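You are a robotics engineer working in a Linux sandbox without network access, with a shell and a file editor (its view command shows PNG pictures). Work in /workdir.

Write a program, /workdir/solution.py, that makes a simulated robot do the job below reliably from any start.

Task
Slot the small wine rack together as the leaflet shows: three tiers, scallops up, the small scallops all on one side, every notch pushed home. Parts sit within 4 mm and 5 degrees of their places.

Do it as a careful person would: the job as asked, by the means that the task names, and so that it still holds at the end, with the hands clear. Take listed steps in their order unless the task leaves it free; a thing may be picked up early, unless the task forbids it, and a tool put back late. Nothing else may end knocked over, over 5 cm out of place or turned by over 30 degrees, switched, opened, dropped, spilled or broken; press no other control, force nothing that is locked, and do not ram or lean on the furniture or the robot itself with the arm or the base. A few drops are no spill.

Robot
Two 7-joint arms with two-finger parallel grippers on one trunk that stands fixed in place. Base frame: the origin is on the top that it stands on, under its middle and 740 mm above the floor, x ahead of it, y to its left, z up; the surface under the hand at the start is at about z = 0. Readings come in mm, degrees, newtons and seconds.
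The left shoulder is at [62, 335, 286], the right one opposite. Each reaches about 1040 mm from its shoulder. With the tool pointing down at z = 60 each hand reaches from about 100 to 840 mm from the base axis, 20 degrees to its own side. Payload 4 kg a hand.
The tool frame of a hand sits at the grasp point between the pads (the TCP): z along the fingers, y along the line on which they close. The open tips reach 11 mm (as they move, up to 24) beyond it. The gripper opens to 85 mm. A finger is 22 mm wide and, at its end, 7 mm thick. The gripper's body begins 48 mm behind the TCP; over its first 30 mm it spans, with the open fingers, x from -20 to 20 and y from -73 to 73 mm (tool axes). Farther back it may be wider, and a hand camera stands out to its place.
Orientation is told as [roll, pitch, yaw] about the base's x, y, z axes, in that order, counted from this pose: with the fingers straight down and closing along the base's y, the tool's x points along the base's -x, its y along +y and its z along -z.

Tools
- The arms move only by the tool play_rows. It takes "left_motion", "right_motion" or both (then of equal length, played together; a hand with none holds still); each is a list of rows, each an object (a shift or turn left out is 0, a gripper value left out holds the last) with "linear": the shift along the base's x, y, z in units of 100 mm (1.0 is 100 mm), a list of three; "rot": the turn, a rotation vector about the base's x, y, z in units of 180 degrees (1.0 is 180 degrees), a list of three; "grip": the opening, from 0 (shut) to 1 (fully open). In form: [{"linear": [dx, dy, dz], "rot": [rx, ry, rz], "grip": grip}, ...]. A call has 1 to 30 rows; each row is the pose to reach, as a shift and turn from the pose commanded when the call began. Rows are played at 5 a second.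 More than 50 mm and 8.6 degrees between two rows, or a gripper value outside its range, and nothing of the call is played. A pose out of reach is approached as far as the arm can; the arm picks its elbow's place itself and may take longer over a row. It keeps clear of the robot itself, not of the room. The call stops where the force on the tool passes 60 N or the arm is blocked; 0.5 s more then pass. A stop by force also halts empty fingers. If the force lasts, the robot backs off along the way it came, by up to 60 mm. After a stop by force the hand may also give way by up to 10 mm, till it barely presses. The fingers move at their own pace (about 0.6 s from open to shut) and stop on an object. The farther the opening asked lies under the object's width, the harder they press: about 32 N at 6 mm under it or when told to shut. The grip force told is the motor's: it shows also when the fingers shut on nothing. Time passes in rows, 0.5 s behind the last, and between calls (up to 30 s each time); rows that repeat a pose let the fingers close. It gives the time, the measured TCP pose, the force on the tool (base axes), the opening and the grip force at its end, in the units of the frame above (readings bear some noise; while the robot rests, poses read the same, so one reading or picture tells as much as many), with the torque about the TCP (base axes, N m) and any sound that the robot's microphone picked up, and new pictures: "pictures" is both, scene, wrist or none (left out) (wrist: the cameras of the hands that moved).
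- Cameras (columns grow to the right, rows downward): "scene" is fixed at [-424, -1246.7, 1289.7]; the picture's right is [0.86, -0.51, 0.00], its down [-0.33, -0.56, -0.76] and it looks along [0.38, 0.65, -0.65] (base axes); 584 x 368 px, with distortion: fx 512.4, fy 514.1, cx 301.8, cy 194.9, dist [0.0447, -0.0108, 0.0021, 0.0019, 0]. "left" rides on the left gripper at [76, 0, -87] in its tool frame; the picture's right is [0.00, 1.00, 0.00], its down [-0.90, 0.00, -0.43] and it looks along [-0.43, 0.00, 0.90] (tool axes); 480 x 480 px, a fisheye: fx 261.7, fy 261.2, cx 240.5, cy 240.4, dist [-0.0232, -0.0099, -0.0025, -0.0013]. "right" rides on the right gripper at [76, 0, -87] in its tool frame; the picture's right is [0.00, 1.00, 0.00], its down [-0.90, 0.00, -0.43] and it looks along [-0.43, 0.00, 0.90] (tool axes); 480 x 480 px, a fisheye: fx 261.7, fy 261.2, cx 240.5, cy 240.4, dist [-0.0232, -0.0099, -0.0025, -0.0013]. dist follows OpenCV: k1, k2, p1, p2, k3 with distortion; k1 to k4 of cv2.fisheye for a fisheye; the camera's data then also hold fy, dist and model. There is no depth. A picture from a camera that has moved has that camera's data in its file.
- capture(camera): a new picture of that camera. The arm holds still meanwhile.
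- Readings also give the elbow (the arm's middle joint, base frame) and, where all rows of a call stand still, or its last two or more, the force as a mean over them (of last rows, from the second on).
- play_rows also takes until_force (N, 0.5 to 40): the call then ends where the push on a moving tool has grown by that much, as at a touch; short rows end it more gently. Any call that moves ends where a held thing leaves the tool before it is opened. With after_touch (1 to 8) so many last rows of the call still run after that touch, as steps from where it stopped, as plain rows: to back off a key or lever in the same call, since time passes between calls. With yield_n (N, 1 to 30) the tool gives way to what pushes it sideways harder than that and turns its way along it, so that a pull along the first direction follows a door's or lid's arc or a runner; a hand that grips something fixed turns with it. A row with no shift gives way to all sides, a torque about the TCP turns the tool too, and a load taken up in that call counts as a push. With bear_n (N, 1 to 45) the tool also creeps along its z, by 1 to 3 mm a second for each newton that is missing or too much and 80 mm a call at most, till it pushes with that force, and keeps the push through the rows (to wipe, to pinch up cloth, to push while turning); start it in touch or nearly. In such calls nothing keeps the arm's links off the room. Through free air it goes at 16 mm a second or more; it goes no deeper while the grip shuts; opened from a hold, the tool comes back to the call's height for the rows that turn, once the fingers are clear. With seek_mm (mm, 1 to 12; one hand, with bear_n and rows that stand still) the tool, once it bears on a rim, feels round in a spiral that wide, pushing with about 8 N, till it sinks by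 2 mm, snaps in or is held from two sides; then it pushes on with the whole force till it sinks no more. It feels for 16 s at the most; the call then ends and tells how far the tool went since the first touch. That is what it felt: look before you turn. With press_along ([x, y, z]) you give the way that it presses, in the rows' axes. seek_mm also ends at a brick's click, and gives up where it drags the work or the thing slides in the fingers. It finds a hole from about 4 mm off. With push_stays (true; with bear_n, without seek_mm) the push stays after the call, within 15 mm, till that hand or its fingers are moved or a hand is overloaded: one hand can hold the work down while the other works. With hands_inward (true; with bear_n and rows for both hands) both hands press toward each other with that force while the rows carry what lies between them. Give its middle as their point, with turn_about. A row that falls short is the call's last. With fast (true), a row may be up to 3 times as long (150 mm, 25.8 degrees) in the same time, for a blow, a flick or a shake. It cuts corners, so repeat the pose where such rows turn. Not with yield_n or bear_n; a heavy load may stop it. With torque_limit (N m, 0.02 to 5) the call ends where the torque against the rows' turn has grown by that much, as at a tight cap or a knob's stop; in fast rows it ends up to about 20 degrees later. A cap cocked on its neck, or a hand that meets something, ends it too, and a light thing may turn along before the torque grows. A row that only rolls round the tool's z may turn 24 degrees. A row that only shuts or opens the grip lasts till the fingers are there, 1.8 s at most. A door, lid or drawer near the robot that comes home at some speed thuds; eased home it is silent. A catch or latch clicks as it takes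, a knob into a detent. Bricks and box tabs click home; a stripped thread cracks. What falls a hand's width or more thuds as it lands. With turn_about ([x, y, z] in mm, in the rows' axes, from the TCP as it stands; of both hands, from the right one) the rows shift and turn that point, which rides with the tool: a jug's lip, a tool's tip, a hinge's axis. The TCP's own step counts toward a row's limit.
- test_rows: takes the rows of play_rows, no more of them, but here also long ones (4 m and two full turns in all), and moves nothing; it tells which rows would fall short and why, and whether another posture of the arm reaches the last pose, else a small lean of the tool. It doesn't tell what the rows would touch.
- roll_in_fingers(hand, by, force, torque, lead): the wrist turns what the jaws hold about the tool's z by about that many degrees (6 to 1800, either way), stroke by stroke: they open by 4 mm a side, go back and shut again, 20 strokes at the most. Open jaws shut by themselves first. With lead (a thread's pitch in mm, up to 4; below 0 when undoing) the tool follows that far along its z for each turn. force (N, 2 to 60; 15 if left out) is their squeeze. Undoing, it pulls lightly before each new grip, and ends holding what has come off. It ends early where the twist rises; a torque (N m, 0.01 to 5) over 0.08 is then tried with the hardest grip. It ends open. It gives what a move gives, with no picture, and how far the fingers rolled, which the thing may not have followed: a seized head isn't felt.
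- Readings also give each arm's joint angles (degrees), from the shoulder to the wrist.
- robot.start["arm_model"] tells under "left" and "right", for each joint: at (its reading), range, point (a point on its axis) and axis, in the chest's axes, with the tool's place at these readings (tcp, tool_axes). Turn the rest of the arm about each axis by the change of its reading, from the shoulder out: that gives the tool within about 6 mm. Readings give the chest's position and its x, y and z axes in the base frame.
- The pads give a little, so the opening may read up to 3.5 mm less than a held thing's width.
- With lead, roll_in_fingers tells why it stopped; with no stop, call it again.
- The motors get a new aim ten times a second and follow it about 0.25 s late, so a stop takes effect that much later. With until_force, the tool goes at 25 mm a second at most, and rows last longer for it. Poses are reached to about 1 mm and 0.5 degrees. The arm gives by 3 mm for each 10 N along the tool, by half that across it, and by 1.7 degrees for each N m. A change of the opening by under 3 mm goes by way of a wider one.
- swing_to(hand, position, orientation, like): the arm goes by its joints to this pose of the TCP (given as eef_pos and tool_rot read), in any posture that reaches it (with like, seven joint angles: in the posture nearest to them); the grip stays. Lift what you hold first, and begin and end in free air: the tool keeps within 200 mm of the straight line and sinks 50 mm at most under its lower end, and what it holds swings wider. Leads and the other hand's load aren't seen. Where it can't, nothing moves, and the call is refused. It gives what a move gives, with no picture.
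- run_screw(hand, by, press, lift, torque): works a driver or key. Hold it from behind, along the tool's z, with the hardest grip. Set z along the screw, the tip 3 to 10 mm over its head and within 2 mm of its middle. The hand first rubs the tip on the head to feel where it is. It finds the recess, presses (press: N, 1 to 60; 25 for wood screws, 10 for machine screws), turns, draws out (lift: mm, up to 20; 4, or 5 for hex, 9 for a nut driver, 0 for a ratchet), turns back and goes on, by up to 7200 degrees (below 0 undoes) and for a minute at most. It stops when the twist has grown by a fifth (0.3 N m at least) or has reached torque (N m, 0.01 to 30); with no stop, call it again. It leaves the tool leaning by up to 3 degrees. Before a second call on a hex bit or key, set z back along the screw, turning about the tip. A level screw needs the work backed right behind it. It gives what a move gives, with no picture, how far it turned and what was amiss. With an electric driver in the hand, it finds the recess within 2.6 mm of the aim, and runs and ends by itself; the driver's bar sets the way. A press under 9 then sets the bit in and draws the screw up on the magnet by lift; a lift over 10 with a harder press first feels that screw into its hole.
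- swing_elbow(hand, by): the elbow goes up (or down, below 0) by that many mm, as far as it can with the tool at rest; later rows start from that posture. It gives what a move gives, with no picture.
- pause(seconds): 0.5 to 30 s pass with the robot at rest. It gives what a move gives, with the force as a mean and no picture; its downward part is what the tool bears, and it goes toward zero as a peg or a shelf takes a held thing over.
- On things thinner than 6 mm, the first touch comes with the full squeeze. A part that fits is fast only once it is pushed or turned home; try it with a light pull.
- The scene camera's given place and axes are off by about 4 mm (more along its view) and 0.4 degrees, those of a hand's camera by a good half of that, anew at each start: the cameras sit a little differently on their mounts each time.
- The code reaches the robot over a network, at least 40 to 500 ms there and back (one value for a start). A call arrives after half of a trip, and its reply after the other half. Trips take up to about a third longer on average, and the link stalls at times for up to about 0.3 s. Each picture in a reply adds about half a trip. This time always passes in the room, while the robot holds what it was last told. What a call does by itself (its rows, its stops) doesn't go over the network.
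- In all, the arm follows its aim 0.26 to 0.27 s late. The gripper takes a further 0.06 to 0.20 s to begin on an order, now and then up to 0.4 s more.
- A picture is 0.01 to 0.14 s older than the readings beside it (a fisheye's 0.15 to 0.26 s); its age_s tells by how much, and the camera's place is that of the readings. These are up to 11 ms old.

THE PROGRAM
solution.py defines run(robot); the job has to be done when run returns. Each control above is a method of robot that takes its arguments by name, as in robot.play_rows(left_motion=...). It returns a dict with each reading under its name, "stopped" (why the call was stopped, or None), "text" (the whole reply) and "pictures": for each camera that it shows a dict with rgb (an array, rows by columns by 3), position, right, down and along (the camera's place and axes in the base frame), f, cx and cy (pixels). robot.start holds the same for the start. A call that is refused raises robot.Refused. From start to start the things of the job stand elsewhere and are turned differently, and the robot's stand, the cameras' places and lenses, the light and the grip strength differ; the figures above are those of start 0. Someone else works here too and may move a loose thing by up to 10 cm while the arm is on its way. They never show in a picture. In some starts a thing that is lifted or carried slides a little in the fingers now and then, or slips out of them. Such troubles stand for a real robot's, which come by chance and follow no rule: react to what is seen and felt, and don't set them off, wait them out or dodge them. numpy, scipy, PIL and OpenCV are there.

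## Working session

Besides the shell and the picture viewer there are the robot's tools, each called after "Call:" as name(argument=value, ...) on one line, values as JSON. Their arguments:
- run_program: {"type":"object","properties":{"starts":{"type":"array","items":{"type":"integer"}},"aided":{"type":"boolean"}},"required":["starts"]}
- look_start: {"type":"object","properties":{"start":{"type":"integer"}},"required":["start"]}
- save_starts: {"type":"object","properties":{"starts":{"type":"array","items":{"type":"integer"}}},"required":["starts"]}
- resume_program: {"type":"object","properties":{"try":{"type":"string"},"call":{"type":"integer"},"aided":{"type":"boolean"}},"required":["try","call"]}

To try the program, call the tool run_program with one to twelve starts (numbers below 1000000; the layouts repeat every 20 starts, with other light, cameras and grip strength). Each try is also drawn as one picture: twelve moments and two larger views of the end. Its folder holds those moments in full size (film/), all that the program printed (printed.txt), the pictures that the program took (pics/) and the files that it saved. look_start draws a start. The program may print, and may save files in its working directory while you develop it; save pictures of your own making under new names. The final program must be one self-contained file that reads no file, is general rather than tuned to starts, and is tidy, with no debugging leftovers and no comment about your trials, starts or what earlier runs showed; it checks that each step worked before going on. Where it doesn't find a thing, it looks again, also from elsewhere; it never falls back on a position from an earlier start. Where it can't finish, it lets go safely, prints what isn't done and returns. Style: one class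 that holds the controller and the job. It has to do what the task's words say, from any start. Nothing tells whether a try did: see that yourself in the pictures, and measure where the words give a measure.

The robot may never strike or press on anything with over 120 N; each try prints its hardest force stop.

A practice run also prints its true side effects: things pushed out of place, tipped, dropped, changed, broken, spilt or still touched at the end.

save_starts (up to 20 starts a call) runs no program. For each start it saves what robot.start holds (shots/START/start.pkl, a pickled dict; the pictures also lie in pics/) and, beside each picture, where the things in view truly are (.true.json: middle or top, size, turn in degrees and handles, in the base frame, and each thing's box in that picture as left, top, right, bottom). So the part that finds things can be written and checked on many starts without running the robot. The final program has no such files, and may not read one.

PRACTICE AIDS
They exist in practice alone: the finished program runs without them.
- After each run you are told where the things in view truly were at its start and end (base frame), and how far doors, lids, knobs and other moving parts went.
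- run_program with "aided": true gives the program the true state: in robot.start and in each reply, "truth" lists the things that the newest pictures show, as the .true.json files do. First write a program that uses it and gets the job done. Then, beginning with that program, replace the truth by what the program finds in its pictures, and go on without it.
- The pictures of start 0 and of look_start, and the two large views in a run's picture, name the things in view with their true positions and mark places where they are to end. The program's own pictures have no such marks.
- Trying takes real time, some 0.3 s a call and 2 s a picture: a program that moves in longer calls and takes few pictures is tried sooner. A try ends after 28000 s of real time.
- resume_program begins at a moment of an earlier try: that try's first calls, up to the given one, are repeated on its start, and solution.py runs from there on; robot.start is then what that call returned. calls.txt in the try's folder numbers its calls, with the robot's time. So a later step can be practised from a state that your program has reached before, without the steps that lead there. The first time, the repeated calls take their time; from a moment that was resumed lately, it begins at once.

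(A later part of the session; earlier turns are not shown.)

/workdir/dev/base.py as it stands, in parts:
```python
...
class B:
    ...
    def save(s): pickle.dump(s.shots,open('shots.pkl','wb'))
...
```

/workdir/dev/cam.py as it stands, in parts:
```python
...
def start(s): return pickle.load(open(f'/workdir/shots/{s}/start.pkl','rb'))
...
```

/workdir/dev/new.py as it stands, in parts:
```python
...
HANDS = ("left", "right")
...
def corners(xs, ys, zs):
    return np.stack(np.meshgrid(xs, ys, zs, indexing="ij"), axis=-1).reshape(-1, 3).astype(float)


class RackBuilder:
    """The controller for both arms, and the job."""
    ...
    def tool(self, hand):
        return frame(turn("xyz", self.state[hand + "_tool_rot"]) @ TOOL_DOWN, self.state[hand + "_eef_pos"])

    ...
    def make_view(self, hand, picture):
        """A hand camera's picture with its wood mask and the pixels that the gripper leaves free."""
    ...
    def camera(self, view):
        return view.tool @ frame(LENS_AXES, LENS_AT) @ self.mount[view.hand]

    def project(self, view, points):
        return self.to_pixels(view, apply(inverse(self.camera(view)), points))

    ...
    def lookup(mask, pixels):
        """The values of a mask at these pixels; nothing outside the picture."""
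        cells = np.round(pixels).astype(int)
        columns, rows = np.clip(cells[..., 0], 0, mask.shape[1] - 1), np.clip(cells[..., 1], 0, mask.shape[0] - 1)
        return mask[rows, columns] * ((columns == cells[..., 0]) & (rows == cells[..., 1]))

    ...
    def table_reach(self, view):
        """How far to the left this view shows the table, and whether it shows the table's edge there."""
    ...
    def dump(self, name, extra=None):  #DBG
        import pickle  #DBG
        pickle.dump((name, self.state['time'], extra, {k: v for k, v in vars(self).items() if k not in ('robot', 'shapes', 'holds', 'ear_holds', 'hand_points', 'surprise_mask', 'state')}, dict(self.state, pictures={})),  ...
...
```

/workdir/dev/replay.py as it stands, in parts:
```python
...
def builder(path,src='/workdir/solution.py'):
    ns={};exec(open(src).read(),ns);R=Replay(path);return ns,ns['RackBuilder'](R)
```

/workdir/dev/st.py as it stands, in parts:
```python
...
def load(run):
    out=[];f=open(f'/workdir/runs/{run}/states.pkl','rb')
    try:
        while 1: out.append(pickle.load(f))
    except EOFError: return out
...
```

```bash
cd /workdir; python dev/ev.py 032 | cut -c1-700; grep -v "^  \(slot\|flip\|fill\|lying\|UNW\)" runs/032_start116/debug.txt | cut -c1-250 | head -120
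```

```text
113 u | S12 | park | u | u | S12 | done 516.5 0
114 u | S12 | park | u | u | u | S12 | done 483.0 0
115 S12 | u | u | pick?(393.3 neck left 0.78 285) | u | S12 | done 503.5 0
116 u | u | S8 | u | S8 | park | u | park | touched [ -0.1   0.5 -28.6  -0.   -0.1  -0.3] [-1.7, -0.3, 0.2] | u | S8 | u | u | S8 | park | park | park | slide(353.1 foot right: [-0.1 -6.9 -0.1]) | park | park | park | park | park | STOP(473.7 foot right 486.2 stopped in row 7 (right hand): the held thing left the to) | PUTBACK 486.2 False [ 500.4 -325.8   78.7] | u | FALLEN foot [ 524.5 -349.8    9. ] [-0.  1.  0.] 0.87 | S8 | u | FALLEN foot [ 524.6 -349.7    9. ] [ 0. -1. -0.] 0.84 | S8 | park | park | pick?(634.5 foot right 0.84 1009) | u | u | FALLEN foot [ 481.2 -285.4   16.8] [-0. -0.  1.] 0.86 | FALLEN foot [ 524.6 -349.4    9. ] [-0.  1. -0.] 0.8 | S8 | u | FALLEN foot [ 524.9 -349.6
117 u | S12 | park | u | park | pick?(233.4 neck left 0.85 343) | u | S12 | done 612.8 0
118 u | S12 | u | slide(134.2 neck left: [ 0.3 -4.9 -0.6]) | slide(205.3 side right: [  0.1 -26.4   0.8]) | stuck(238.1 side right) | slide(276.8 neck left: [ 0.2 -3.3 -0.6]) | pick?(349.0 side right 0.78 408) | u | S12 | u | pick?(397.3 side right 0.72 276) | slide(448.5 side right: [-1.5 -3.9  1.2]) | u | park | RIGHT 532.7 [-0.9 -0.2  0.8 -1.1 -0.  -0.2] 0.68 w 14.7 [ 65.5  28.    6.6 127.3  16.6  51 | RIGHT 536.3 [-0.1 -0.3 -0.3 -0.2  0.2 -0.2] 0.72 w 14.7 [ 40.7  25.5  20.7 123.4   3.8  60 | RIGHT 538.6 [ 0.1  0.1  0.2 -0.2 -0.1  0.1] 0.74 w 14.7 [ 39.3  31.1  19.3 126.4   2.2  50 | u | S12 | u | stuck(588.0 bottle right) | S12 | done 694.1 0
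119 u | S12 | touched [ -0.1  -0.2 -22.8   0.2   0.1   0. ] [0.1, 0.6, 1.3] | S12 | slide(189.1 neck left: [-0.3 -5.   0.5]) | slide(222.4 bottle left: [ 0.6 -4.   0.3]) | slide(290.5 side left: [ 0.4 -5.  -0.1]) | slide(352.9 bottle left: [ 0.1 -4.9  0.9]) | STOP(388.7 side right 411.3 stopped in row 14 (right hand): the held thing left the t) | ASTRAY 411.3 right [-51.8  21.1   1.8   0.2  -0.5  13.9] [71.0, 14.8, 3.5, 91.3, -1.0, 74. | PUTBACK 411.3 False [208.7  49.3 296.2] | u | S12 | u | STOP(454.9 side left 491.0 stopped in row 9 (left hand): the held thing left the too) | ASTRAY 491.0 left [164.2 152.5   0.1   0.1   0.1  41.7] [39.2, 22.5, -35.4, 84.2, 13.2, 77 | PUTBACK 491.0 False [
120 S12 | u | u | S12 | done 521.4 0
121 u | u | S12 | u | S12 | done 570.0 0
122 S12 | S12 | done 449.0 0
123 u | u | S12 | slide(202.8 side left: [-0.  -4.1  0.1]) | STOP(259.6 neck left 276.3 stopped in row 14 (left hand): the held thing left the to) | PUTBACK 276.3 False [313.2 159.6 217.2] | FALLEN neck [319.8 259.2   9. ] [-0. -1. -0.] 0.85 | S12 | park | RIGHT 336.4 [ 0.2 -2.6  2.7  0.  -0.1  0.9] 0.77 w 14.8 [-14.3  36.    8.9 119.3 -51.9  45 | u | FALLEN neck [440.5 374.7   9. ] [-0.  1. -0.] 0.84 | S12 | park | RIGHT 409.6 [ 0.1 -3.1  0.6  1.9 -0.2 -1.5] 0.77 w 14.8 [ 47.7  57.2 -31.7  76.7  27.8  25 | RIGHT 418.8 [-0.4 -3.6 -0.6 -2.7  0.4 -1.2] 0.75 w 14.8 [ -5.9  23.4  19.9 116.1 -11.1  42 | RIGHT 422.0 [-0.6 -1.8 -2.8 -4.   1.2  0.2] 0.66 w 14.8 [-46.3  58.8   2.7  87.  -34.7  87 | S
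124 u | u | S12 | park | u | S12 | done 486.1 0
survey 53.7 8 [('s', 308, -192), ('s', 181, -112), ('s', 201, 76), ('s', 251, -53), ('n', 255, 392), ('b', 320, 435), ('f', 281, 304), ('f', 259, 142)] 0.78
survey 101.8 8 [('s', 181, -112), ('s', 308, -192), ('s', 251, -53), ('s', 201, 75), ('n', 255, 392), ('b', 320, 435), ('f', 281, 304), ('f', 259, 142)] 0.79
MOVE 101.8 foot left [280.7 304.2] -> [ 480.  -226.2    0. ] 45 PARK hold [ 0.  0. 30.] 15 15 6.3
  TUCK 139.6 39 -> 71 [ -9.8  18.  -29.3 126.4   5.3  50.  -25.2] [ 0.1 -0.1 -0.2  0.2  0.   0.1]
  pick 141.3 [-0.2 -0.5  0.   0.   0.  -0.1] 0.78 surprise 0
  calib 0.3 0.71 [-0.2 -0.   0.   0.  -0.   0. ] -0.24
  held [ 0.1 -0.2 -0.6  0.  -0.1  0.2] 0.65 66 w 17.9
  down 156.9 [-0.   0.1 -0.1] [-0.3 -0.4  0.1 -0.  -0.1 -0.1] [-0.9, 0.0, -0.3]
  held [-0.  -0.2 -0.4  0.1  0.1  0.1] 0.61 64 w 17.9
  misfit 159.4 [0.1 0.6 0.2]
MOVE 162.8 foot right [ 479.7 -225.8] -> [ 560.  -286.2    0. ] 45 PARK hold [ 0.  0. 29.] 0 0 1.1
  pick 176.4 [-0.4  0.4  0.   0.   0.   0.2] 0.76 surprise 0
  touched [ -0.1   0.5 -28.6  -0.   -0.1  -0.3] [-1.7, -0.3, 0.2]
survey 222.4 8 [('s', 308, -192), ('s', 181, -112), ('s', 201, 76), ('s', 251, -53), ('n', 255, 392), ('b', 320, 436), ('f', 259, 142), ('f', 496, -176)] 0.78
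survey 272.5 8 [('s', 181, -112), ('s', 308, -192), ('s', 252, -53), ('s', 201, 76), ('n', 255, 392), ('b', 320, 436), ('f', 496, -176), ('f', 259, 142)] 0.79
MOVE 272.5 foot right [ 496.3 -176.4] -> [ 560.  -266.2    0. ] 45 PARK hold [ 0.  0. 29.] 0 0 1.1
  pick 307.6 [-0.2 -0.1  0.  -0.   0.  -0. ] 0.76 surprise 0
  calib -0.1 0.81 [-0.3 -0.   0.  -0.  -0.   0. ] -0.33
  held [-0.1 -0.1  0.4  0.   0.2  0.1] 0.78 59 w 18.1
  down 323.6 [0.3 0.5 0.2] [-0.2  0.5  0.1 -0.2 -0.  -0.1] [-0.2, 0.3, -0.8]
  held [-0.  -0.2  0.3  0.   0.3  0. ] 0.76 59 w 18.1
  misfit 325.9 [0.1 0.6 0. ]
MOVE 329.4 side right [200.9  75.6] -> [260.   33.8   0. ] 0 PARK hold [ 0.   0.  91.2] 0 0 0.4
  pick 335.1 [-0.3 -0.4 -0.  -0.   0.  -0.1] 0.72 surprise 0
  calib -0.4 0.72 [-0.2 -0.  -0.  -0.  -0.   0. ] -0.32
  held [-1.6 -0.1  1.2  0.1  1.2  0. ] 0.63 52 w 17.9
  down 347.5 [-0.3  0.3 -0.1] [ 0.2  0.7  1.6  0.   0.1 -0.1] [-0.3, 0.3, -1.2]
  held [-1.3 -0.1  0.3  0.   1.1  0. ] 0.62 52 w 17.9
  misfit 349.8 [1.7 0.2 3.2]
MOVE 353.1 foot right [258.6 142.2] -> [ 560.  -126.2    0. ] 45 PARK hold [ 0.  0. 29.] 0 0 2.9
  pick 356.6 [ 0.3 -0.   0.  -0.   0.  -0. ] 0.74 surprise 0
  calib -0.4 0.69 [-0.2 -0.   0.   0.  -0.  -0. ] -0.26
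  first try [-0.2  0.1 -6.6 -0.   0.  -0. ] 0.8
  held [-0.1  0.1 -6.9 -0.  -0.1 -0. ] 0.82 49 w 18.0
  down 376.1 [ 0.3  0.4 -0. ] [-0.1  0.6 -0.3  0.  -0.2 -0. ] [-0.1, -0.3, 1.8]
  held [-0.1  0.1  0.2 -0.   0.  -0. ] 0.7 61 w 18.0
  misfit 378.6 [0.1 0.4 0.2]
MOVE 381.9 foot right [ 560.2 -126.5] -> [ 560.  -366.2    0. ] 45 PARK hold [ 0.  0. 29.] 0 0 1.8
  pick 385.0 [-0.4  0.2  0.  -0.  -0.   0. ] 0.71 surprise 0
  calib 0.4 0.74 [ 0.1  0.   0.  -0.  -0.   0. ] -0.25
  held [-0.1 -0.   0.5  0.   0.6  0. ] 0.72 57 w 17.9
  down 400.6 [-0.3 -0.2 -0. ] [ 0.1 -0.7 -0.1  0.  -0.  -0. ] [0.6, 0.7, 2.2]
  held [-0.3 -0.1  1.9  0.   1.5  0. ] 0.67 57 w 17.9
  misfit 403.0 [0.7 0.5 4.5]
MOVE 406.2 foot right [ 559.6 -265.9] -> [ 500.  -246.2    0. ] 45 PARK hold [ 0.  0. 29.] 0 0 0.9
  pick 409.5 [-0.3  0.3  0.  -0.   0.  -0. ] 0.77 surprise 0
  calib 0.2 0.69 [-0.1  0.  -0.   0.   0.  -0. ] -0.26
  held [ 0.   0.  -0.2  0.   0.  -0. ] 0.72 60 w 18.2
  down 423.3 [-0.5 -0.3 -0.1] [-0.9 -0.2 -0.2 -0.1  0.  -0.1] [-0.3, -1.1, 2.6]
  held [ 0.1  0.  -0.1  0.  -0.  -0. ] 0.67 60 w 18.2
  misfit 425.6 [0.2 0.2 0.4]
MOVE 428.7 foot right [ 500.2 -246.1] -> [ 500.  -306.2    0. ] 45 PARK hold [ 0.  0. 29.] 0 0 0.9
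  pick 431.5 [ 0.3  0.2  0.   0.  -0.   0.1] 0.8 surprise 0
  calib -0.1 0.71 [ 0.1 -0.   0.  -0.   0.   0. ] -0.24
  held [-0.1 -0.1  0.2  0.   0.1  0. ] 0.75 59 w 18.3
  down 444.1 [-0.   0.7 -0.1] [ 0.6  0.3 -0.2 -0.  -0.  -0.1] [0.5, 0.0, 0.6]
  held [-0.1 -0.1  0.4  0.   0.1 -0. ] 0.66 58 w 18.3
  misfit 446.4 [0.6 0.4 0.2]
MOVE 449.5 foot right [ 500.2 -305.6] -> [ 440.  -306.2    0. ] 45 PARK hold [ 0.  0. 29.] 0 0 0.9
  pick 452.2 [ 0.1  0.3  0.   0.  -0.   0. ] 0.76 surprise 0
  calib 0.1 0.64 [ 0. -0.  0. -0.  0. -0.] -0.23
  held [ 0.   0.   0.   0.   0.3 -0. ] 0.71 58 w 17.9
  down 468.1 [ 0.3 -0.3  0.2] [ 0.2 -0.8  0.  -0.1  0.1  0.2] [0.0, 0.5, 0.4]
  held [ 0.1 -0.1 -0.2  0.   0.1 -0. ] 0.61 57 w 17.9
  misfit 470.4 [0.1 1.  0.1]
MOVE 473.7 foot right [ 440.6 -306.6] -> [ 500.  -326.2    0. ] 45 PARK hold [ 0.  0. 29.] 0 0 0.9
  pick 476.4 [ 0.3  0.5  0.   0.  -0.   0.1] 0.75 surprise 0
  calib 0.1 0.64 [-0.1  0.  -0.  -0.  -0.   0. ] -0.22
  STOP 486.2 stopped in row 7 (right hand): the held thing left the tool; the commanded pose is now the measured one
  PUTBACK 486.2 False [ 500.4 -325.8   78.7]
FALLEN foot [ 524.5 -349.8    9. ] [-0.  1.  0.] 0.87
survey 528.4 8 [('s', 308, -192), ('s', 181, -112), ('s', 260, 34), ('s', 251, -53), ('n', 255, 392), ('b', 320, 435), ('f', 560, -366), ('f', 512, -339)] 0.77
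FALLEN foot [ 524.6 -349.7    9. ] [ 0. -1. -0.] 0.84
survey 577.7 8 [('s', 181, -112), ('s', 308, -192), ('s', 260, 34), ('s', 251, -53), ('n', 255, 392), ('b', 320, 436), ('f', 560, -366), ('f', 512, -339)] 0.78
MOVE 577.7 foot right [ 560.4 -366. ] -> [ 480.  -286.2    0. ] 45 PARK hold [44.   0.  39.2] 0 0 8.7
  pick 613.8 [-1.3 -0.3  0.   0.   0.  -0. ] 0.76 surprise 0
  calib 0.0 0.45 [ 0. -0.  0. -0.  0. -0.] -0.29
  held [ 0.9  0.1 -1.7 -0.  -1.1 -0.1] 0.62 60 w 18.2
  down 628.8 [-0.3 -0.1  0. ] [-0.1 -0.8 -0.9 -0.  -0.  -0. ] [0.5, -1.0, -0.2]
  held [ 0.2  0.   0.4 -0.  -0.3 -0. ] 0.67 60 w 18.2
  misfit 631.2 [0.  0.6 1. ]
MOVE 634.5 foot right [ 511.8 -338.8] -> [ 500.  -626.2    0. ] 135 PARK hold [-95.3  19.5  41.7] 20 70 15.3
  pick 640.0 [-0.  -0.   0.2  0.   0.2 -0. ] 0.84 surprise 1009
FALLEN foot [ 481.2 -285.4   16.8] [-0. -0.  1.] 0.86
FALLEN foot [ 524.6 -349.4    9. ] [-0.  1. -0.] 0.8
survey 681.3 8 [('s', 308, -192), ('s', 181, -112), ('s', 260, 34), ('s', 251, -53), ('n', 255, 392), ('b', 320, 435), ('f', 481, -285), ('f', 512, -339)] 0.76
FALLEN foot [ 524.9 -349.6    9. ] [ 0. -1.  0.] 0.83
survey 735.7 8 [('s', 181, -112), ('s', 308, -192), ('s', 260, 34), ('s', 252, -53), ('n', 255, 392), ('b', 320, 435), ('f', 481, -286), ('f', 512, -339)] 0.78
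MOVE 735.7 foot right [ 512.1 -338.7] -> [ 500.  -626.2    0. ] 135 PARK hold [-95.3  19.5  41.7] 20 70 18.3
  pick 773.5 [ 0.4 -0.   0.2  0.   0.1 -0. ] 0.84 surprise 1022
  RIGHT 781.9 [-0.3 -0.2 -0.4 -1.1  0.3 -0.2] 0.56 w 15.0 [  2.8  52.2  39.7  87.9 -35.3  74.1   7.3]
  RIGHT 786.2 [ 0.2 -0.5 -0.5  1.9 -1.3  0.3] 0.73 w 15.0 [-28.4  52.6  20.8  61.  -17.6  69.2  92.6]
  STOP 790.2 stopped in row 11 (right hand): the arm was blocked (forearm on something outside); the commanded pose is now the measured one
  ASTRAY 790.2 right [12.3 -9.6  6.3  0.3 -6.2  0. ] [-66.8, 71.4, -10.2, 60.4, -51.4, 80.5, 131.7]
  PUTBACK 790.2 True [ 552.2 -694.2   83.2]
FALLEN foot [ 481.2 -285.6   16.8] [-0. -0.  1.] 0.86
FALLEN foot [ 524.6 -350.1    9. ] [-0.  1.  0.] 0.87
survey 842.7 8 [('s', 308, -192), ('s', 181, -112), ('s', 260, 34), ('s', 251, -53), ('n', 255, 392), ('b', 320, 435), ('f', 481, -286), ('f', 512, -339)] 0.78
FALLEN foot [ 524.7 -349.9    9. ] [ 0. -1.  0.] 0.84
survey 897.4 8 [('s', 181, -112), ('s', 308, -192), ('s', 260, 34), ('s', 251, -53), ('n', 255, 392), ('b', 320, 435), ('f', 481, -286), ('f', 512, -339)] 0.79
MOVE 897.4 foot right [ 511.7 -339.1] -> [ 500.  -626.2    0. ] 135 PARK hold [-95.3  19.5  41.7] 20 70 27.3
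  pick 940.1 [ 0.2 -0.   0.1  0.   0.2 -0. ] 0.83 surprise 1041
  STOP 948.2 stopped in row 1 (right hand): the held thing left the tool; the commanded pose is now the measured one
  ASTRAY 948.2 right [ 0.9 -0.5  3.9 -0.   0.   0. ] [2.8, 52.5, 39.2, 88.1, -35.2, 73.3, 7.6]
  RIGHT 948.2 [0. 0. 0. 0. 0. 0.] 0.37 w 0.0 [  2.8  52.5  39.2  88.1 -35.2  73.3   7.6]
  PUTBACK 948.2 False [ 483.3 -438.2   58.1]
FALLEN foot [ 481.  -285.5   16.8] [-0. -0.  1.] 0.87
FALLEN foot [ 524.3 -349.7    9. ] [-0.  1.  0.] 0.89
survey 994.4 8 [('s', 308, -192), ('s', 181, -112), ('s', 260, 34), ('s', 251, -53), ('n', 255, 392), ('b', 320, 435), ('f', 481, -286), ('f', 511, -339)] 0.77
FALLEN foot [ 524.2 -349.7    9. ] [ 0. -1.  0.] 0.86
survey 1057.9 8 [('s', 181, -112), ('s', 308, -192), ('s', 260, 34), ('s', 251, -53), ('n', 255, 392), ('b', 320, 435), ('f', 481, -286), ('f', 511, -339)] 0.8
MOVE 1057.9 foot right [ 511.3 -339. ] -> [ 500.  -626.2    0. ] 135 PARK hold [-95.3  19.5  41.7] 20 70 42.3
  pick 1101.4 [ 0.6 -0.   0.1  0.  -0.   0. ] 0.87 surprise 1002
  RIGHT 1109.8 [ 0.8 -0.5 -1.1 -0.9 -0.6  0.3] 0.57 w 15.3 [  2.5  51.8  38.8  88.1 -34.7  73.6   7.5]
  RIGHT 1114.2 [ 0.3 -0.1  0.2  1.6 -0.4 -0.1] 0.76 w 15.3 [-28.6  52.4  20.6  61.4 -17.6  69.1  92.9]
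  STOP 1117.5 stopped in row 11 (right hand): the arm was blocked; the commanded pose is now the measured one
  ASTRAY 1117.5 right [ 5.9 -1.3 -1.4  0.2 -6.  -0.2] [-67.6, 73.2, -11.4, 56.9, -50.0, 81.4, 130.4]
  PUTBACK 1117.5 True [ 552.  -706.3   79.4]
FALLEN foot [ 481.  -285.3   16.8] [ 0. -0.  1.] 0.86
FALLEN foot [ 524.1 -350.8    9. ] [-0.  1. -0.] 0.82
```

View /workdir/runs/032_start116/film.png

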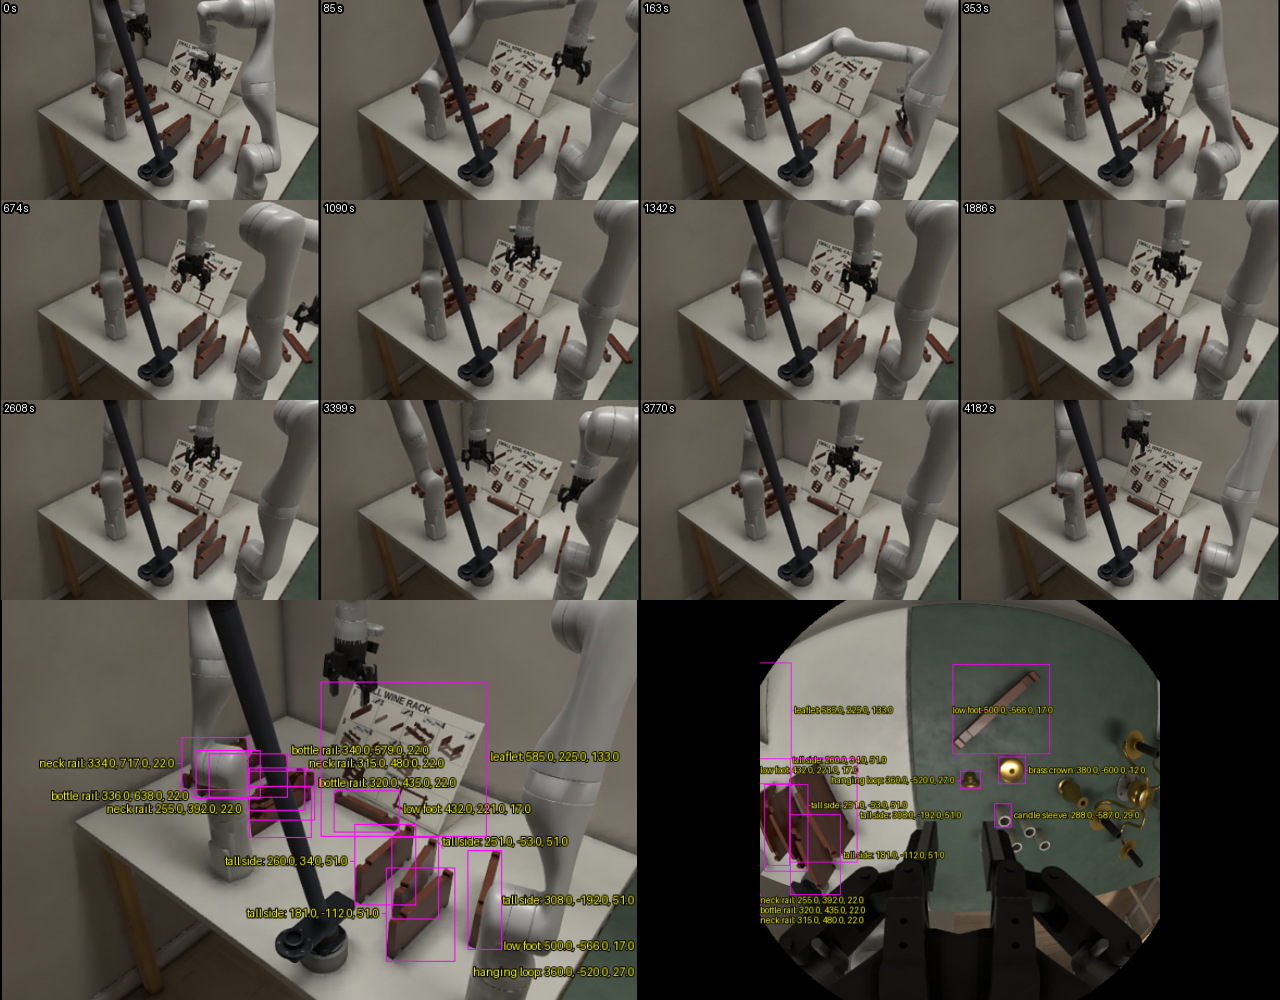

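```bash
cd /workdir/dev; cat > t38.py <<'E'
import sys,pickle,cv2,numpy as np,replay,st
from PIL import Image
run=sys.argv[1]
print('table_left',st.load(run)[0][3]['table_left'])
ns,B=replay.builder('/workdir/runs/'+run,'/workdir/dev/new.py');ims=[]
for n,kw,c in B.robot.L[:40]:
    if n!='capture': B.state=c
    if 'left' in c['pictures'] and len(ims)<3:
        p=c['pictures']['left'];v=B.make_view('left',dict(p,rgb=cv2.imdecode(p['rgb'],1)));y,seen=B.table_reach(v);print(c.get('time'),B.tool('left')[:3,3],y,seen)
        im=(255*(v.image/255.)**.7).astype(np.uint8)
        for q in B.project(v,ns['corners'](np.arange(140,640,8),(y,),(0,))): cv2.circle(im,tuple(int(a) for a in q),1,(0,255,0) if seen else (0,0,255),-1)
        ims.append(im)
Image.fromarray(np.hstack(ims)).save('/workdir/view/a.png')
E
python t38.py 032_start116
```

```text
table_left 433.8
0.0 [370.9 464.8 332. ] 433.8 True
16.8 [431.3 283.8 329.5] 747.9129232670946 False
29.4 [280.4 166.  300.2] 369.85 True
```

View /workdir/view/a.png

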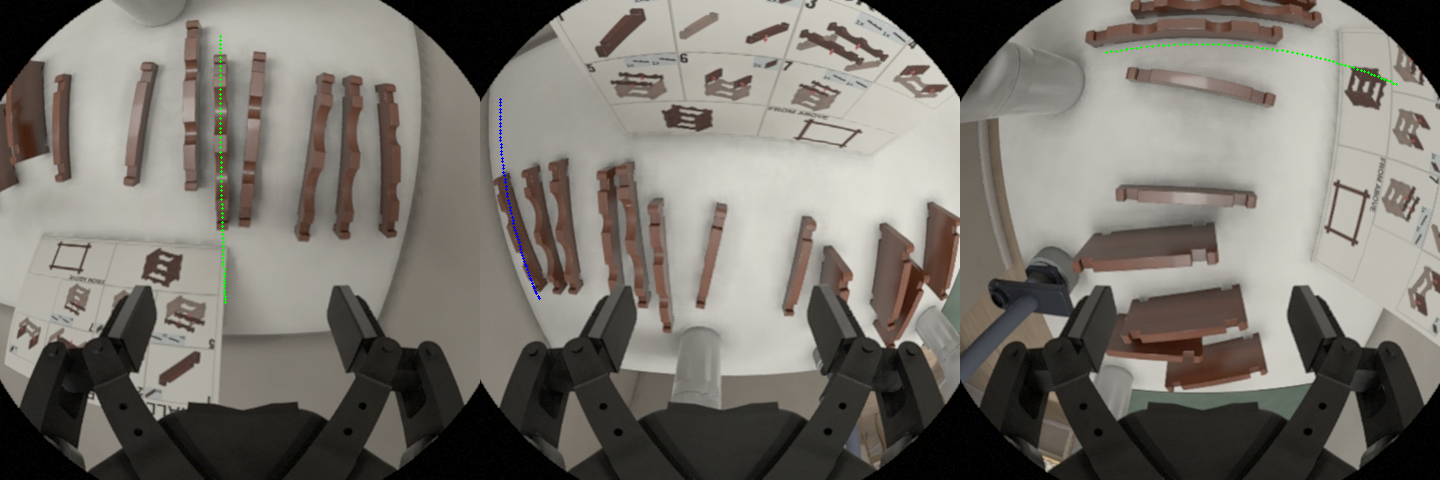

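```bash
cd /workdir/dev; ls /workdir/shots 2>/dev/null | tr '\n' ' '; df -h /workdir | tail -1; cat > t39.py <<'E'
"""collect the first pictures of all whole runs"""
import pickle,glob,os
out={}
for f in sorted(glob.glob('/workdir/runs/*/log.pkl')):
    run=f.split('/')[3]
    if int(run[:3])<9: continue
    L=pickle.load(open(f,'rb'))
    if L[0][2]['time']>1: continue
    V=[];state=None
    for n,kw,c in L:
        if n!='capture': state={k:v for k,v in c.items() if k not in('pictures','text','arm_model')}
        if state['time']>70 or len(V)>=22: break
        V+=[(h,state,c['pictures'][h]) for h in('left','right') if h in c['pictures']]
    out[run]=V
pickle.dump(out,open('/workdir/snaps/first.pk','wb'));print(len(out))
E
time python t39.py; python - <<'E'
import glob
print({n:round(float(open(glob.glob(f'/workdir/runs/00[67]_start{n}')[0]+'/printed.txt').read().split()[0])) for n in range(20)})
E
```

```text
0 1 10 11 12 13 14 15 16 17 18 19 2 3 4 5 6 7 8 9 /dev/vda        252G   14G   68G  17% /
126
{0: 541, 1: 689, 2: 545, 3: 700, 4: 694, 5: 690, 6: 446, 7: 491, 8: 540, 9: 590, 10: 486, 11: 590, 12: 596, 13: 696, 14: 799, 15: 595, 16: 798, 17: 593, 18: 451, 19: 692}
real	0m8.068s
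user	0m2.477s
sys	0m4.072s
```

Call:
save_starts(starts=[5016,5036,5056,5076,5096,5014,5034,5054,5074,5001,5021,5003,5023,5004,5024,5005,5025,5013,5033,5019])

```text
shots/5016: start.pkl, pics/000_scene.true.json, pics/000_right.true.json, pics/000_left.true.json
shots/5036: start.pkl, pics/000_scene.true.json, pics/000_right.true.json, pics/000_left.true.json
shots/5056: start.pkl, pics/000_scene.true.json, pics/000_right.true.json, pics/000_left.true.json
shots/5076: start.pkl, pics/000_scene.true.json, pics/000_right.true.json, pics/000_left.true.json
shots/5096: start.pkl, pics/000_scene.true.json, pics/000_right.true.json, pics/000_left.true.json
shots/5014: start.pkl, pics/000_scene.true.json, pics/000_right.true.json, pics/000_left.true.json
shots/5034: start.pkl, pics/000_scene.true.json, pics/000_right.true.json, pics/000_left.true.json
shots/5054: start.pkl, pics/000_scene.true.json, pics/000_right.true.json, pics/000_left.true.json
shots/5074: start.pkl, pics/000_scene.true.json, pics/000_right.true.json, pics/000_left.true.json
shots/5001: start.pkl, pics/000_scene.true.json, pics/000_right.true.json, pics/000_left.true.json
shots/5021: start.pkl, pics/000_scene.true.json, pics/000_right.true.json, pics/000_left.true.json
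shots/5003: start.pkl, pics/000_scene.true.json, pics/000_right.true.json, pics/000_left.true.json
shots/5023: start.pkl, pics/000_scene.true.json, pics/000_right.true.json, pics/000_left.true.json
shots/5004: start.pkl, pics/000_scene.true.json, pics/000_right.true.json, pics/000_left.true.json
shots/5024: start.pkl, pics/000_scene.true.json, pics/000_right.true.json, pics/000_left.true.json
shots/5005: start.pkl, pics/000_scene.true.json, pics/000_right.true.json, pics/000_left.true.json
shots/5025: start.pkl, pics/000_scene.true.json, pics/000_right.true.json, pics/000_left.true.json
shots/5013: start.pkl, pics/000_scene.true.json, pics/000_right.true.json, pics/000_left.true.json
shots/5033: start.pkl, pics/000_scene.true.json, pics/000_right.true.json, pics/000_left.true.json
shots/5019: start.pkl, pics/000_scene.true.json, pics/000_right.true.json, pics/000_left.true.json
```

```bash
cd /workdir/dev; cat > t40.py <<'E'
"""profiles across the table in the left hand's first views"""
import pickle,glob,numpy as np,cv2
ns={};exec(open('/workdir/dev/new.py').read(),ns);globals().update({k:v for k,v in ns.items() if not k.startswith('__')})
TRUE=dict(zip(range(20),[541,689,545,700,694,690,446,491,540,590,486,590,596,696,799,595,798,593,451,692]))
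def blank():
    B=RackBuilder.__new__(RackBuilder);B.mount={h:np.eye(4) for h in HANDS};B.fringe={h:-.4 for h in HANDS};return B
def cases(n=2):
    D=pickle.load(open('/workdir/snaps/first.pk','rb'))
    for run,V in D.items():
        for k,(h,state,p) in enumerate([v for v in V if v[0]=='left'][:n]):
            B=blank();B.state=state;yield run,k,TRUE[int(run.split('start')[1])%20],B,B.make_view(h,dict(p,rgb=cv2.imdecode(p['rgb'],1)))
    for f in sorted(glob.glob('/workdir/shots/*/start.pkl')):
        s=pickle.load(open(f,'rb'));B=blank();B.state=s;n=int(f.split('/')[3]);yield f's{n}',0,TRUE[n%20],B,B.make_view('left',s['pictures']['left'])
if __name__=='__main__':
    import matplotlib;matplotlib.use('Agg');import matplotlib.pyplot as plt
E
cat > t41.py <<'E'
from t40 import *
from PIL import Image
rows={0:[],1:[]};tab=[]
for run,k,true,B,v in cases():
    y,seen=B.table_reach(v)
    if (seen and abs(y-true)>14) or (not seen and y>true-10): print(run,k,true,round(y),seen)
    tab.append((k,seen,y-true))
    xs,ys=np.arange(140.,640,8),true+np.arange(-450,300,3.)
    px=B.project(v,corners(xs,ys,(0,))).reshape(len(xs),len(ys),2)
    bare=v.free&~(cv2.dilate(np.uint8(v.wood),np.ones((5,5),np.uint8))>0)
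    L=np.where(B.lookup(bare,px),B.lookup(v.light,px),np.nan)
    import warnings;warnings.simplefilter('ignore')
    rows[k].append(np.where((~np.isnan(L)).sum(0)>=8,np.nanmedian(L,axis=0),0))
t=np.array(tab,float)
for k in(0,1): print(k,(t[:,0]==k).sum(),'seen',t[t[:,0]==k,1].mean())
im=np.hstack([np.vstack(rows[0]),np.vstack(rows[1]+[0*rows[1][0]]*(len(rows[0])-len(rows[1])))])
im=cv2.applyColorMap(np.uint8(np.clip(im/1.2,0,1)*255),cv2.COLORMAP_TURBO)[...,::-1]
Image.fromarray(im).resize((1500,len(im)*5),0).save('/workdir/view/a.png')
E
time python t41.py
```

```text
010_start25 1 690 705 True
010_start30 1 486 504 True
010_start31 0 590 606 True
010_start31 1 590 604 True
015_start46 0 446 429 True
015_start50 1 486 502 True
016_start0 1 541 558 True
016_start5 1 690 705 True
017_start0 1 541 558 True
017_start10 1 486 501 True
018_start60 1 541 557 True
026_start68 0 540 554 True
026_start69 0 590 605 True
028_start90 1 486 504 True
031_start109 0 590 605 True
031_start110 1 486 502 True
032_start116 0 798 434 True
032_start121 0 689 703 True
032_start122 1 545 559 True
0 166 seen 0.9337349397590361
1 124 seen 0.9919354838709677
real	0m11.535s
user	0m9.809s
sys	0m1.539s
```

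View /workdir/view/a.png

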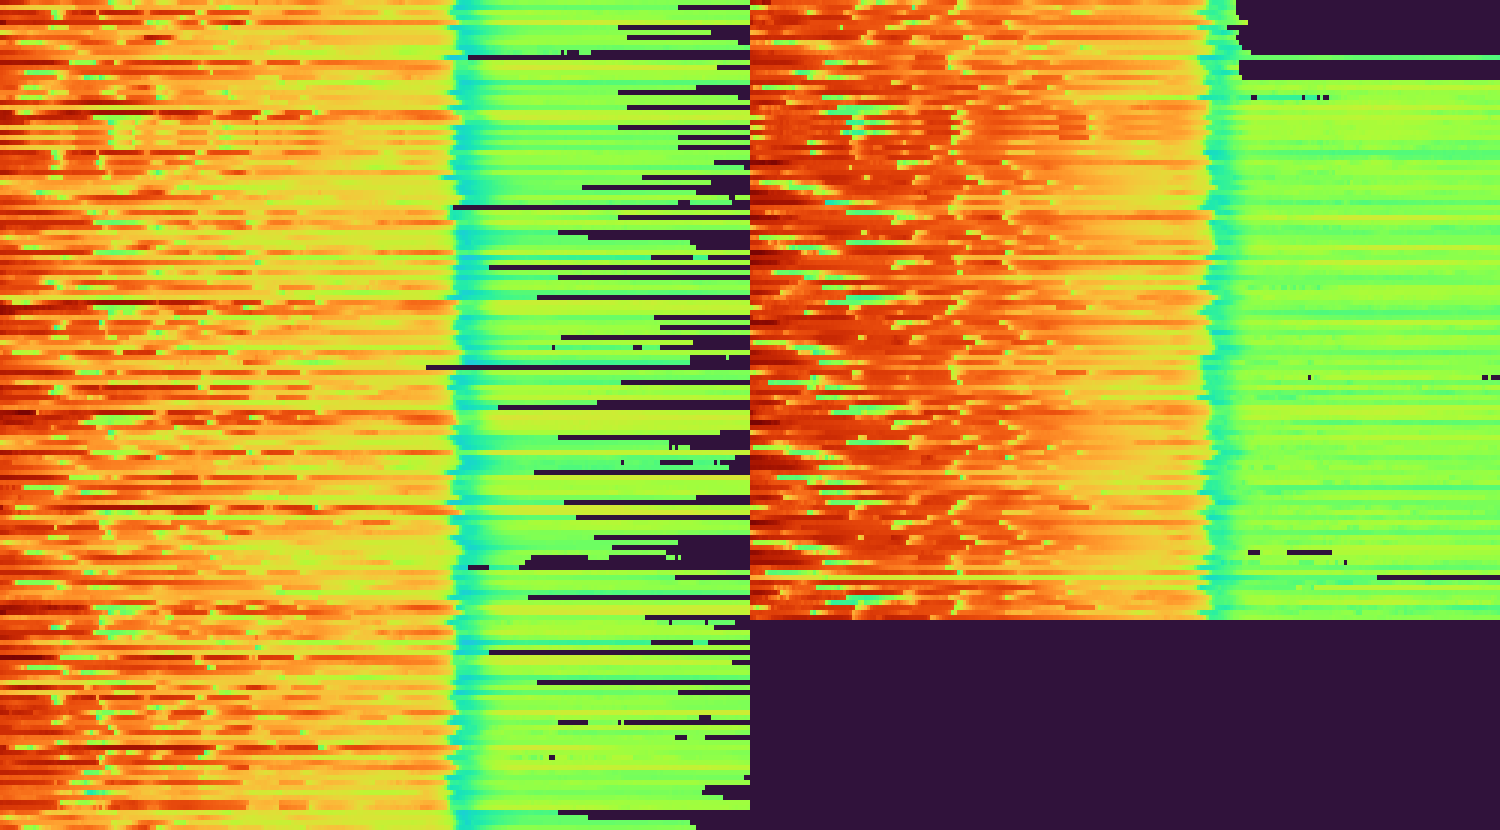

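```bash
cd /workdir/dev; cat > t42.py <<'E'
from t40 import *
import warnings;warnings.simplefilter('ignore')
np.set_printoptions(precision=3,suppress=True,linewidth=200)
R={};names=[]
for run,k,true,B,v in cases(3):
    if k==2 and int(run[:3])<15: continue
    eye=B.camera(v)[:3,3]
    xs,ys=np.arange(140.,640,8),np.arange(eye[1]-40,eye[1]+480,3.)
    px=B.project(v,corners(xs,ys,(0,))).reshape(len(xs),len(ys),2)
    bare=v.free&~(cv2.dilate(np.uint8(v.wood),np.ones((5,5),np.uint8))>0)
    light,us=np.log(B.lookup(v.light,px)+.02),B.lookup(bare,px)
    u=us[:,4:]&us[:,:-4];rows=u.sum(0);d=light[:,:-4]-light[:,4:];y=ys[2:-2]
    st={'mean':(np.clip(d,-.2,.2)*u).sum(0)/np.maximum(rows,20)*(rows>=8),
        'mean30':(np.clip(d,-.2,.2)*u).sum(0)/np.maximum(rows,30)*(rows>=8),
        'share':((d>.07)*u).sum(0)/np.maximum(rows,25)}
    # lasting: against the brightest that comes later in the same row
    later=np.maximum.accumulate(np.where(us,light,-9)[:,::-1],axis=1)[:,::-1]
    d2=light[:,:-4]-later[:,4:]
    st['last']=(np.clip(d2,-.2,.2)*u).sum(0)/np.maximum(rows,20)*(rows>=8)
    red=(B.lookup(v.redness*v.free,px)>.16).sum(0);after=np.cumsum(red[::-1])[::-1]
    names.append((run,k))
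    R.setdefault('red',[]).append((after[ys>true+10].max(initial=0),0,0,1))
    for n,s in st.items():
        R.setdefault(n,[]).append((s[abs(y-true)<20].max(initial=0),s[y<true-25].max(initial=0),s[y>true+25].max(initial=0),rows[abs(y-true)<20].min(initial=99)%99))
for n,a in R.items():
    a=np.array(a);ok=a[:,3]>=(20 if n!='red' else 0)
    print(n,ok.sum(),'true',np.percentile(a[ok,0],[0,1,5,50,99,100]),'before',np.percentile(a[:,1],[50,95,99,100]),'after',np.percentile(a[:,2],[50,95,99,100]))
    print('   ',[names[i] for i in np.argsort(-a[:,1])[:3]],[names[i] for i in np.argsort(-a[:,2])[:3]],[names[i] for i in np.flatnonzero(ok)[np.argsort(a[ok,0])[:3]]])
E
python t42.py
```

```text
red 384 true [ 0.    0.    0.    0.   24.02 60.  ] before [0. 0. 0. 0.] after [0. 0. 0. 0.]
    [('009_start1', 0), ('009_start1', 1), ('009_start2', 0)] [('009_start1', 0), ('009_start1', 1), ('009_start2', 0)] [('028_start92', 0), ('028_start96', 0), ('028_start95', 2)]
mean 319 true [0.055 0.194 0.2   0.2   0.2   0.2  ] before [0.043 0.071 0.087 0.117] after [0.002 0.013 0.031 0.129]
    [('032_start116', 0), ('032_start116', 2), ('027_start78', 2)] [('015_start50', 2), ('028_start90', 2), ('010_start31', 1)] [('027_start78', 0), ('s18', 0), ('015_start46', 0)]
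mean30 319 true [0.049 0.187 0.2   0.2   0.2   0.2  ] before [0.042 0.071 0.087 0.1  ] after [0.002 0.013 0.023 0.086]
    [('032_start116', 2), ('027_start78', 2), ('032_start116', 0)] [('015_start50', 2), ('028_start90', 2), ('010_start31', 1)] [('027_start78', 0), ('s18', 0), ('032_start118', 0)]
share 319 true [0.148 1.    1.    1.    1.    1.   ] before [0.284 0.5   0.572 0.655] after [0.    0.    0.091 0.8  ]
    [('026_start72', 0), ('032_start116', 0), ('032_start116', 2)] [('015_start50', 2), ('028_start90', 2), ('015_start51', 1)] [('027_start78', 0), ('s18', 0), ('s0', 0)]
last 319 true [0.055 0.094 0.14  0.185 0.2   0.2  ] before [0.026 0.052 0.059 0.072] after [0.    0.008 0.011 0.087]
    [('032_start116', 2), ('018_start58', 2), ('032_start118', 2)] [('015_start50', 2), ('014_start4', 1), ('027_start75', 1)] [('027_start78', 0), ('028_start93', 0), ('027_start84', 0)]
```

```bash
cd /workdir/dev; cat > t43.py <<'E'
from t40 import *
import warnings;warnings.simplefilter('ignore')
np.set_printoptions(precision=3,suppress=True,linewidth=200)
R={};names=[]
for run,k,true,B,v in cases(2):
    true=round(true/50)*50
    eye=B.camera(v)[:3,3]
    xs,ys=np.arange(140.,640,8),np.arange(eye[1]-40,eye[1]+480,3.)
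    px=B.project(v,corners(xs,ys,(0,))).reshape(len(xs),len(ys),2)
    bare=v.free&~(cv2.dilate(np.uint8(v.wood),np.ones((5,5),np.uint8))>0)
    light,us=np.log(B.lookup(v.light,px)+.02),B.lookup(bare,px)
    u=us[:,4:]&us[:,:-4];rows=u.sum(0);d=light[:,:-4]-light[:,4:];y=ys[2:-2]
    st={f'clip{c}':(np.clip(d,-c,c)*u).sum(0)/np.maximum(rows,20) for c in(.2,.3,.4)}
    names.append((run,k))
    for n,s in st.items():
        R.setdefault(n,[]).append((s[abs(y-true)<25].max(initial=0),s[y<true-25].max(initial=0),s[y>true+25].max(initial=0),rows[y>true+5].max(initial=0),y[s.argmax()]-true,k,s.max()))
for n,a in R.items():
    a=np.array(a);ok=a[:,3]>=20
    print(n,ok.sum(),'true',np.percentile(a[ok,0],[0,1,5,50]),'before',np.percentile(a[:,1],[50,95,99,100]),'after',np.percentile(a[:,2],[50,95,99,100]))
    for k in(0,1): m=(a[:,5]==k)&(a[:,6]>.16);print('  ',k,m.sum(),(a[:,5]==k).sum(),np.percentile(a[m,4],[0,2,25,50,75,98,100]))
E
python t43.py
```

```text
clip0.2 273 true [0.199 0.2   0.2   0.2  ] before [0.048 0.072 0.079 0.117] after [0.004 0.013 0.014 0.016]
   0 155 166 [-20.932 -11.13   -6.666  -3.8    -0.05    4.278   5.567]
   1 123 124 [-11.835  -9.356  -2.807  -0.25    2.375   7.448   9.388]
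clip0.3 273 true [0.293 0.296 0.299 0.3  ] before [0.048 0.078 0.091 0.175] after [0.004 0.013 0.014 0.016]
   0 155 166 [-20.932 -11.279  -7.416  -4.7    -2.083   2.728   5.8  ]
   1 123 124 [-9.25  -8.073 -3.974 -2.22   0.191  3.737  4.679]
clip0.4 273 true [0.355 0.359 0.379 0.398] before [0.048 0.081 0.122 0.223] after [0.004 0.013 0.014 0.016]
   0 155 166 [-20.932  -8.548  -6.25   -3.767  -2.      2.292   3.367]
   1 123 124 [-9.25  -7.943 -3.322 -1.393 -0.074  3.751  7.084]
```

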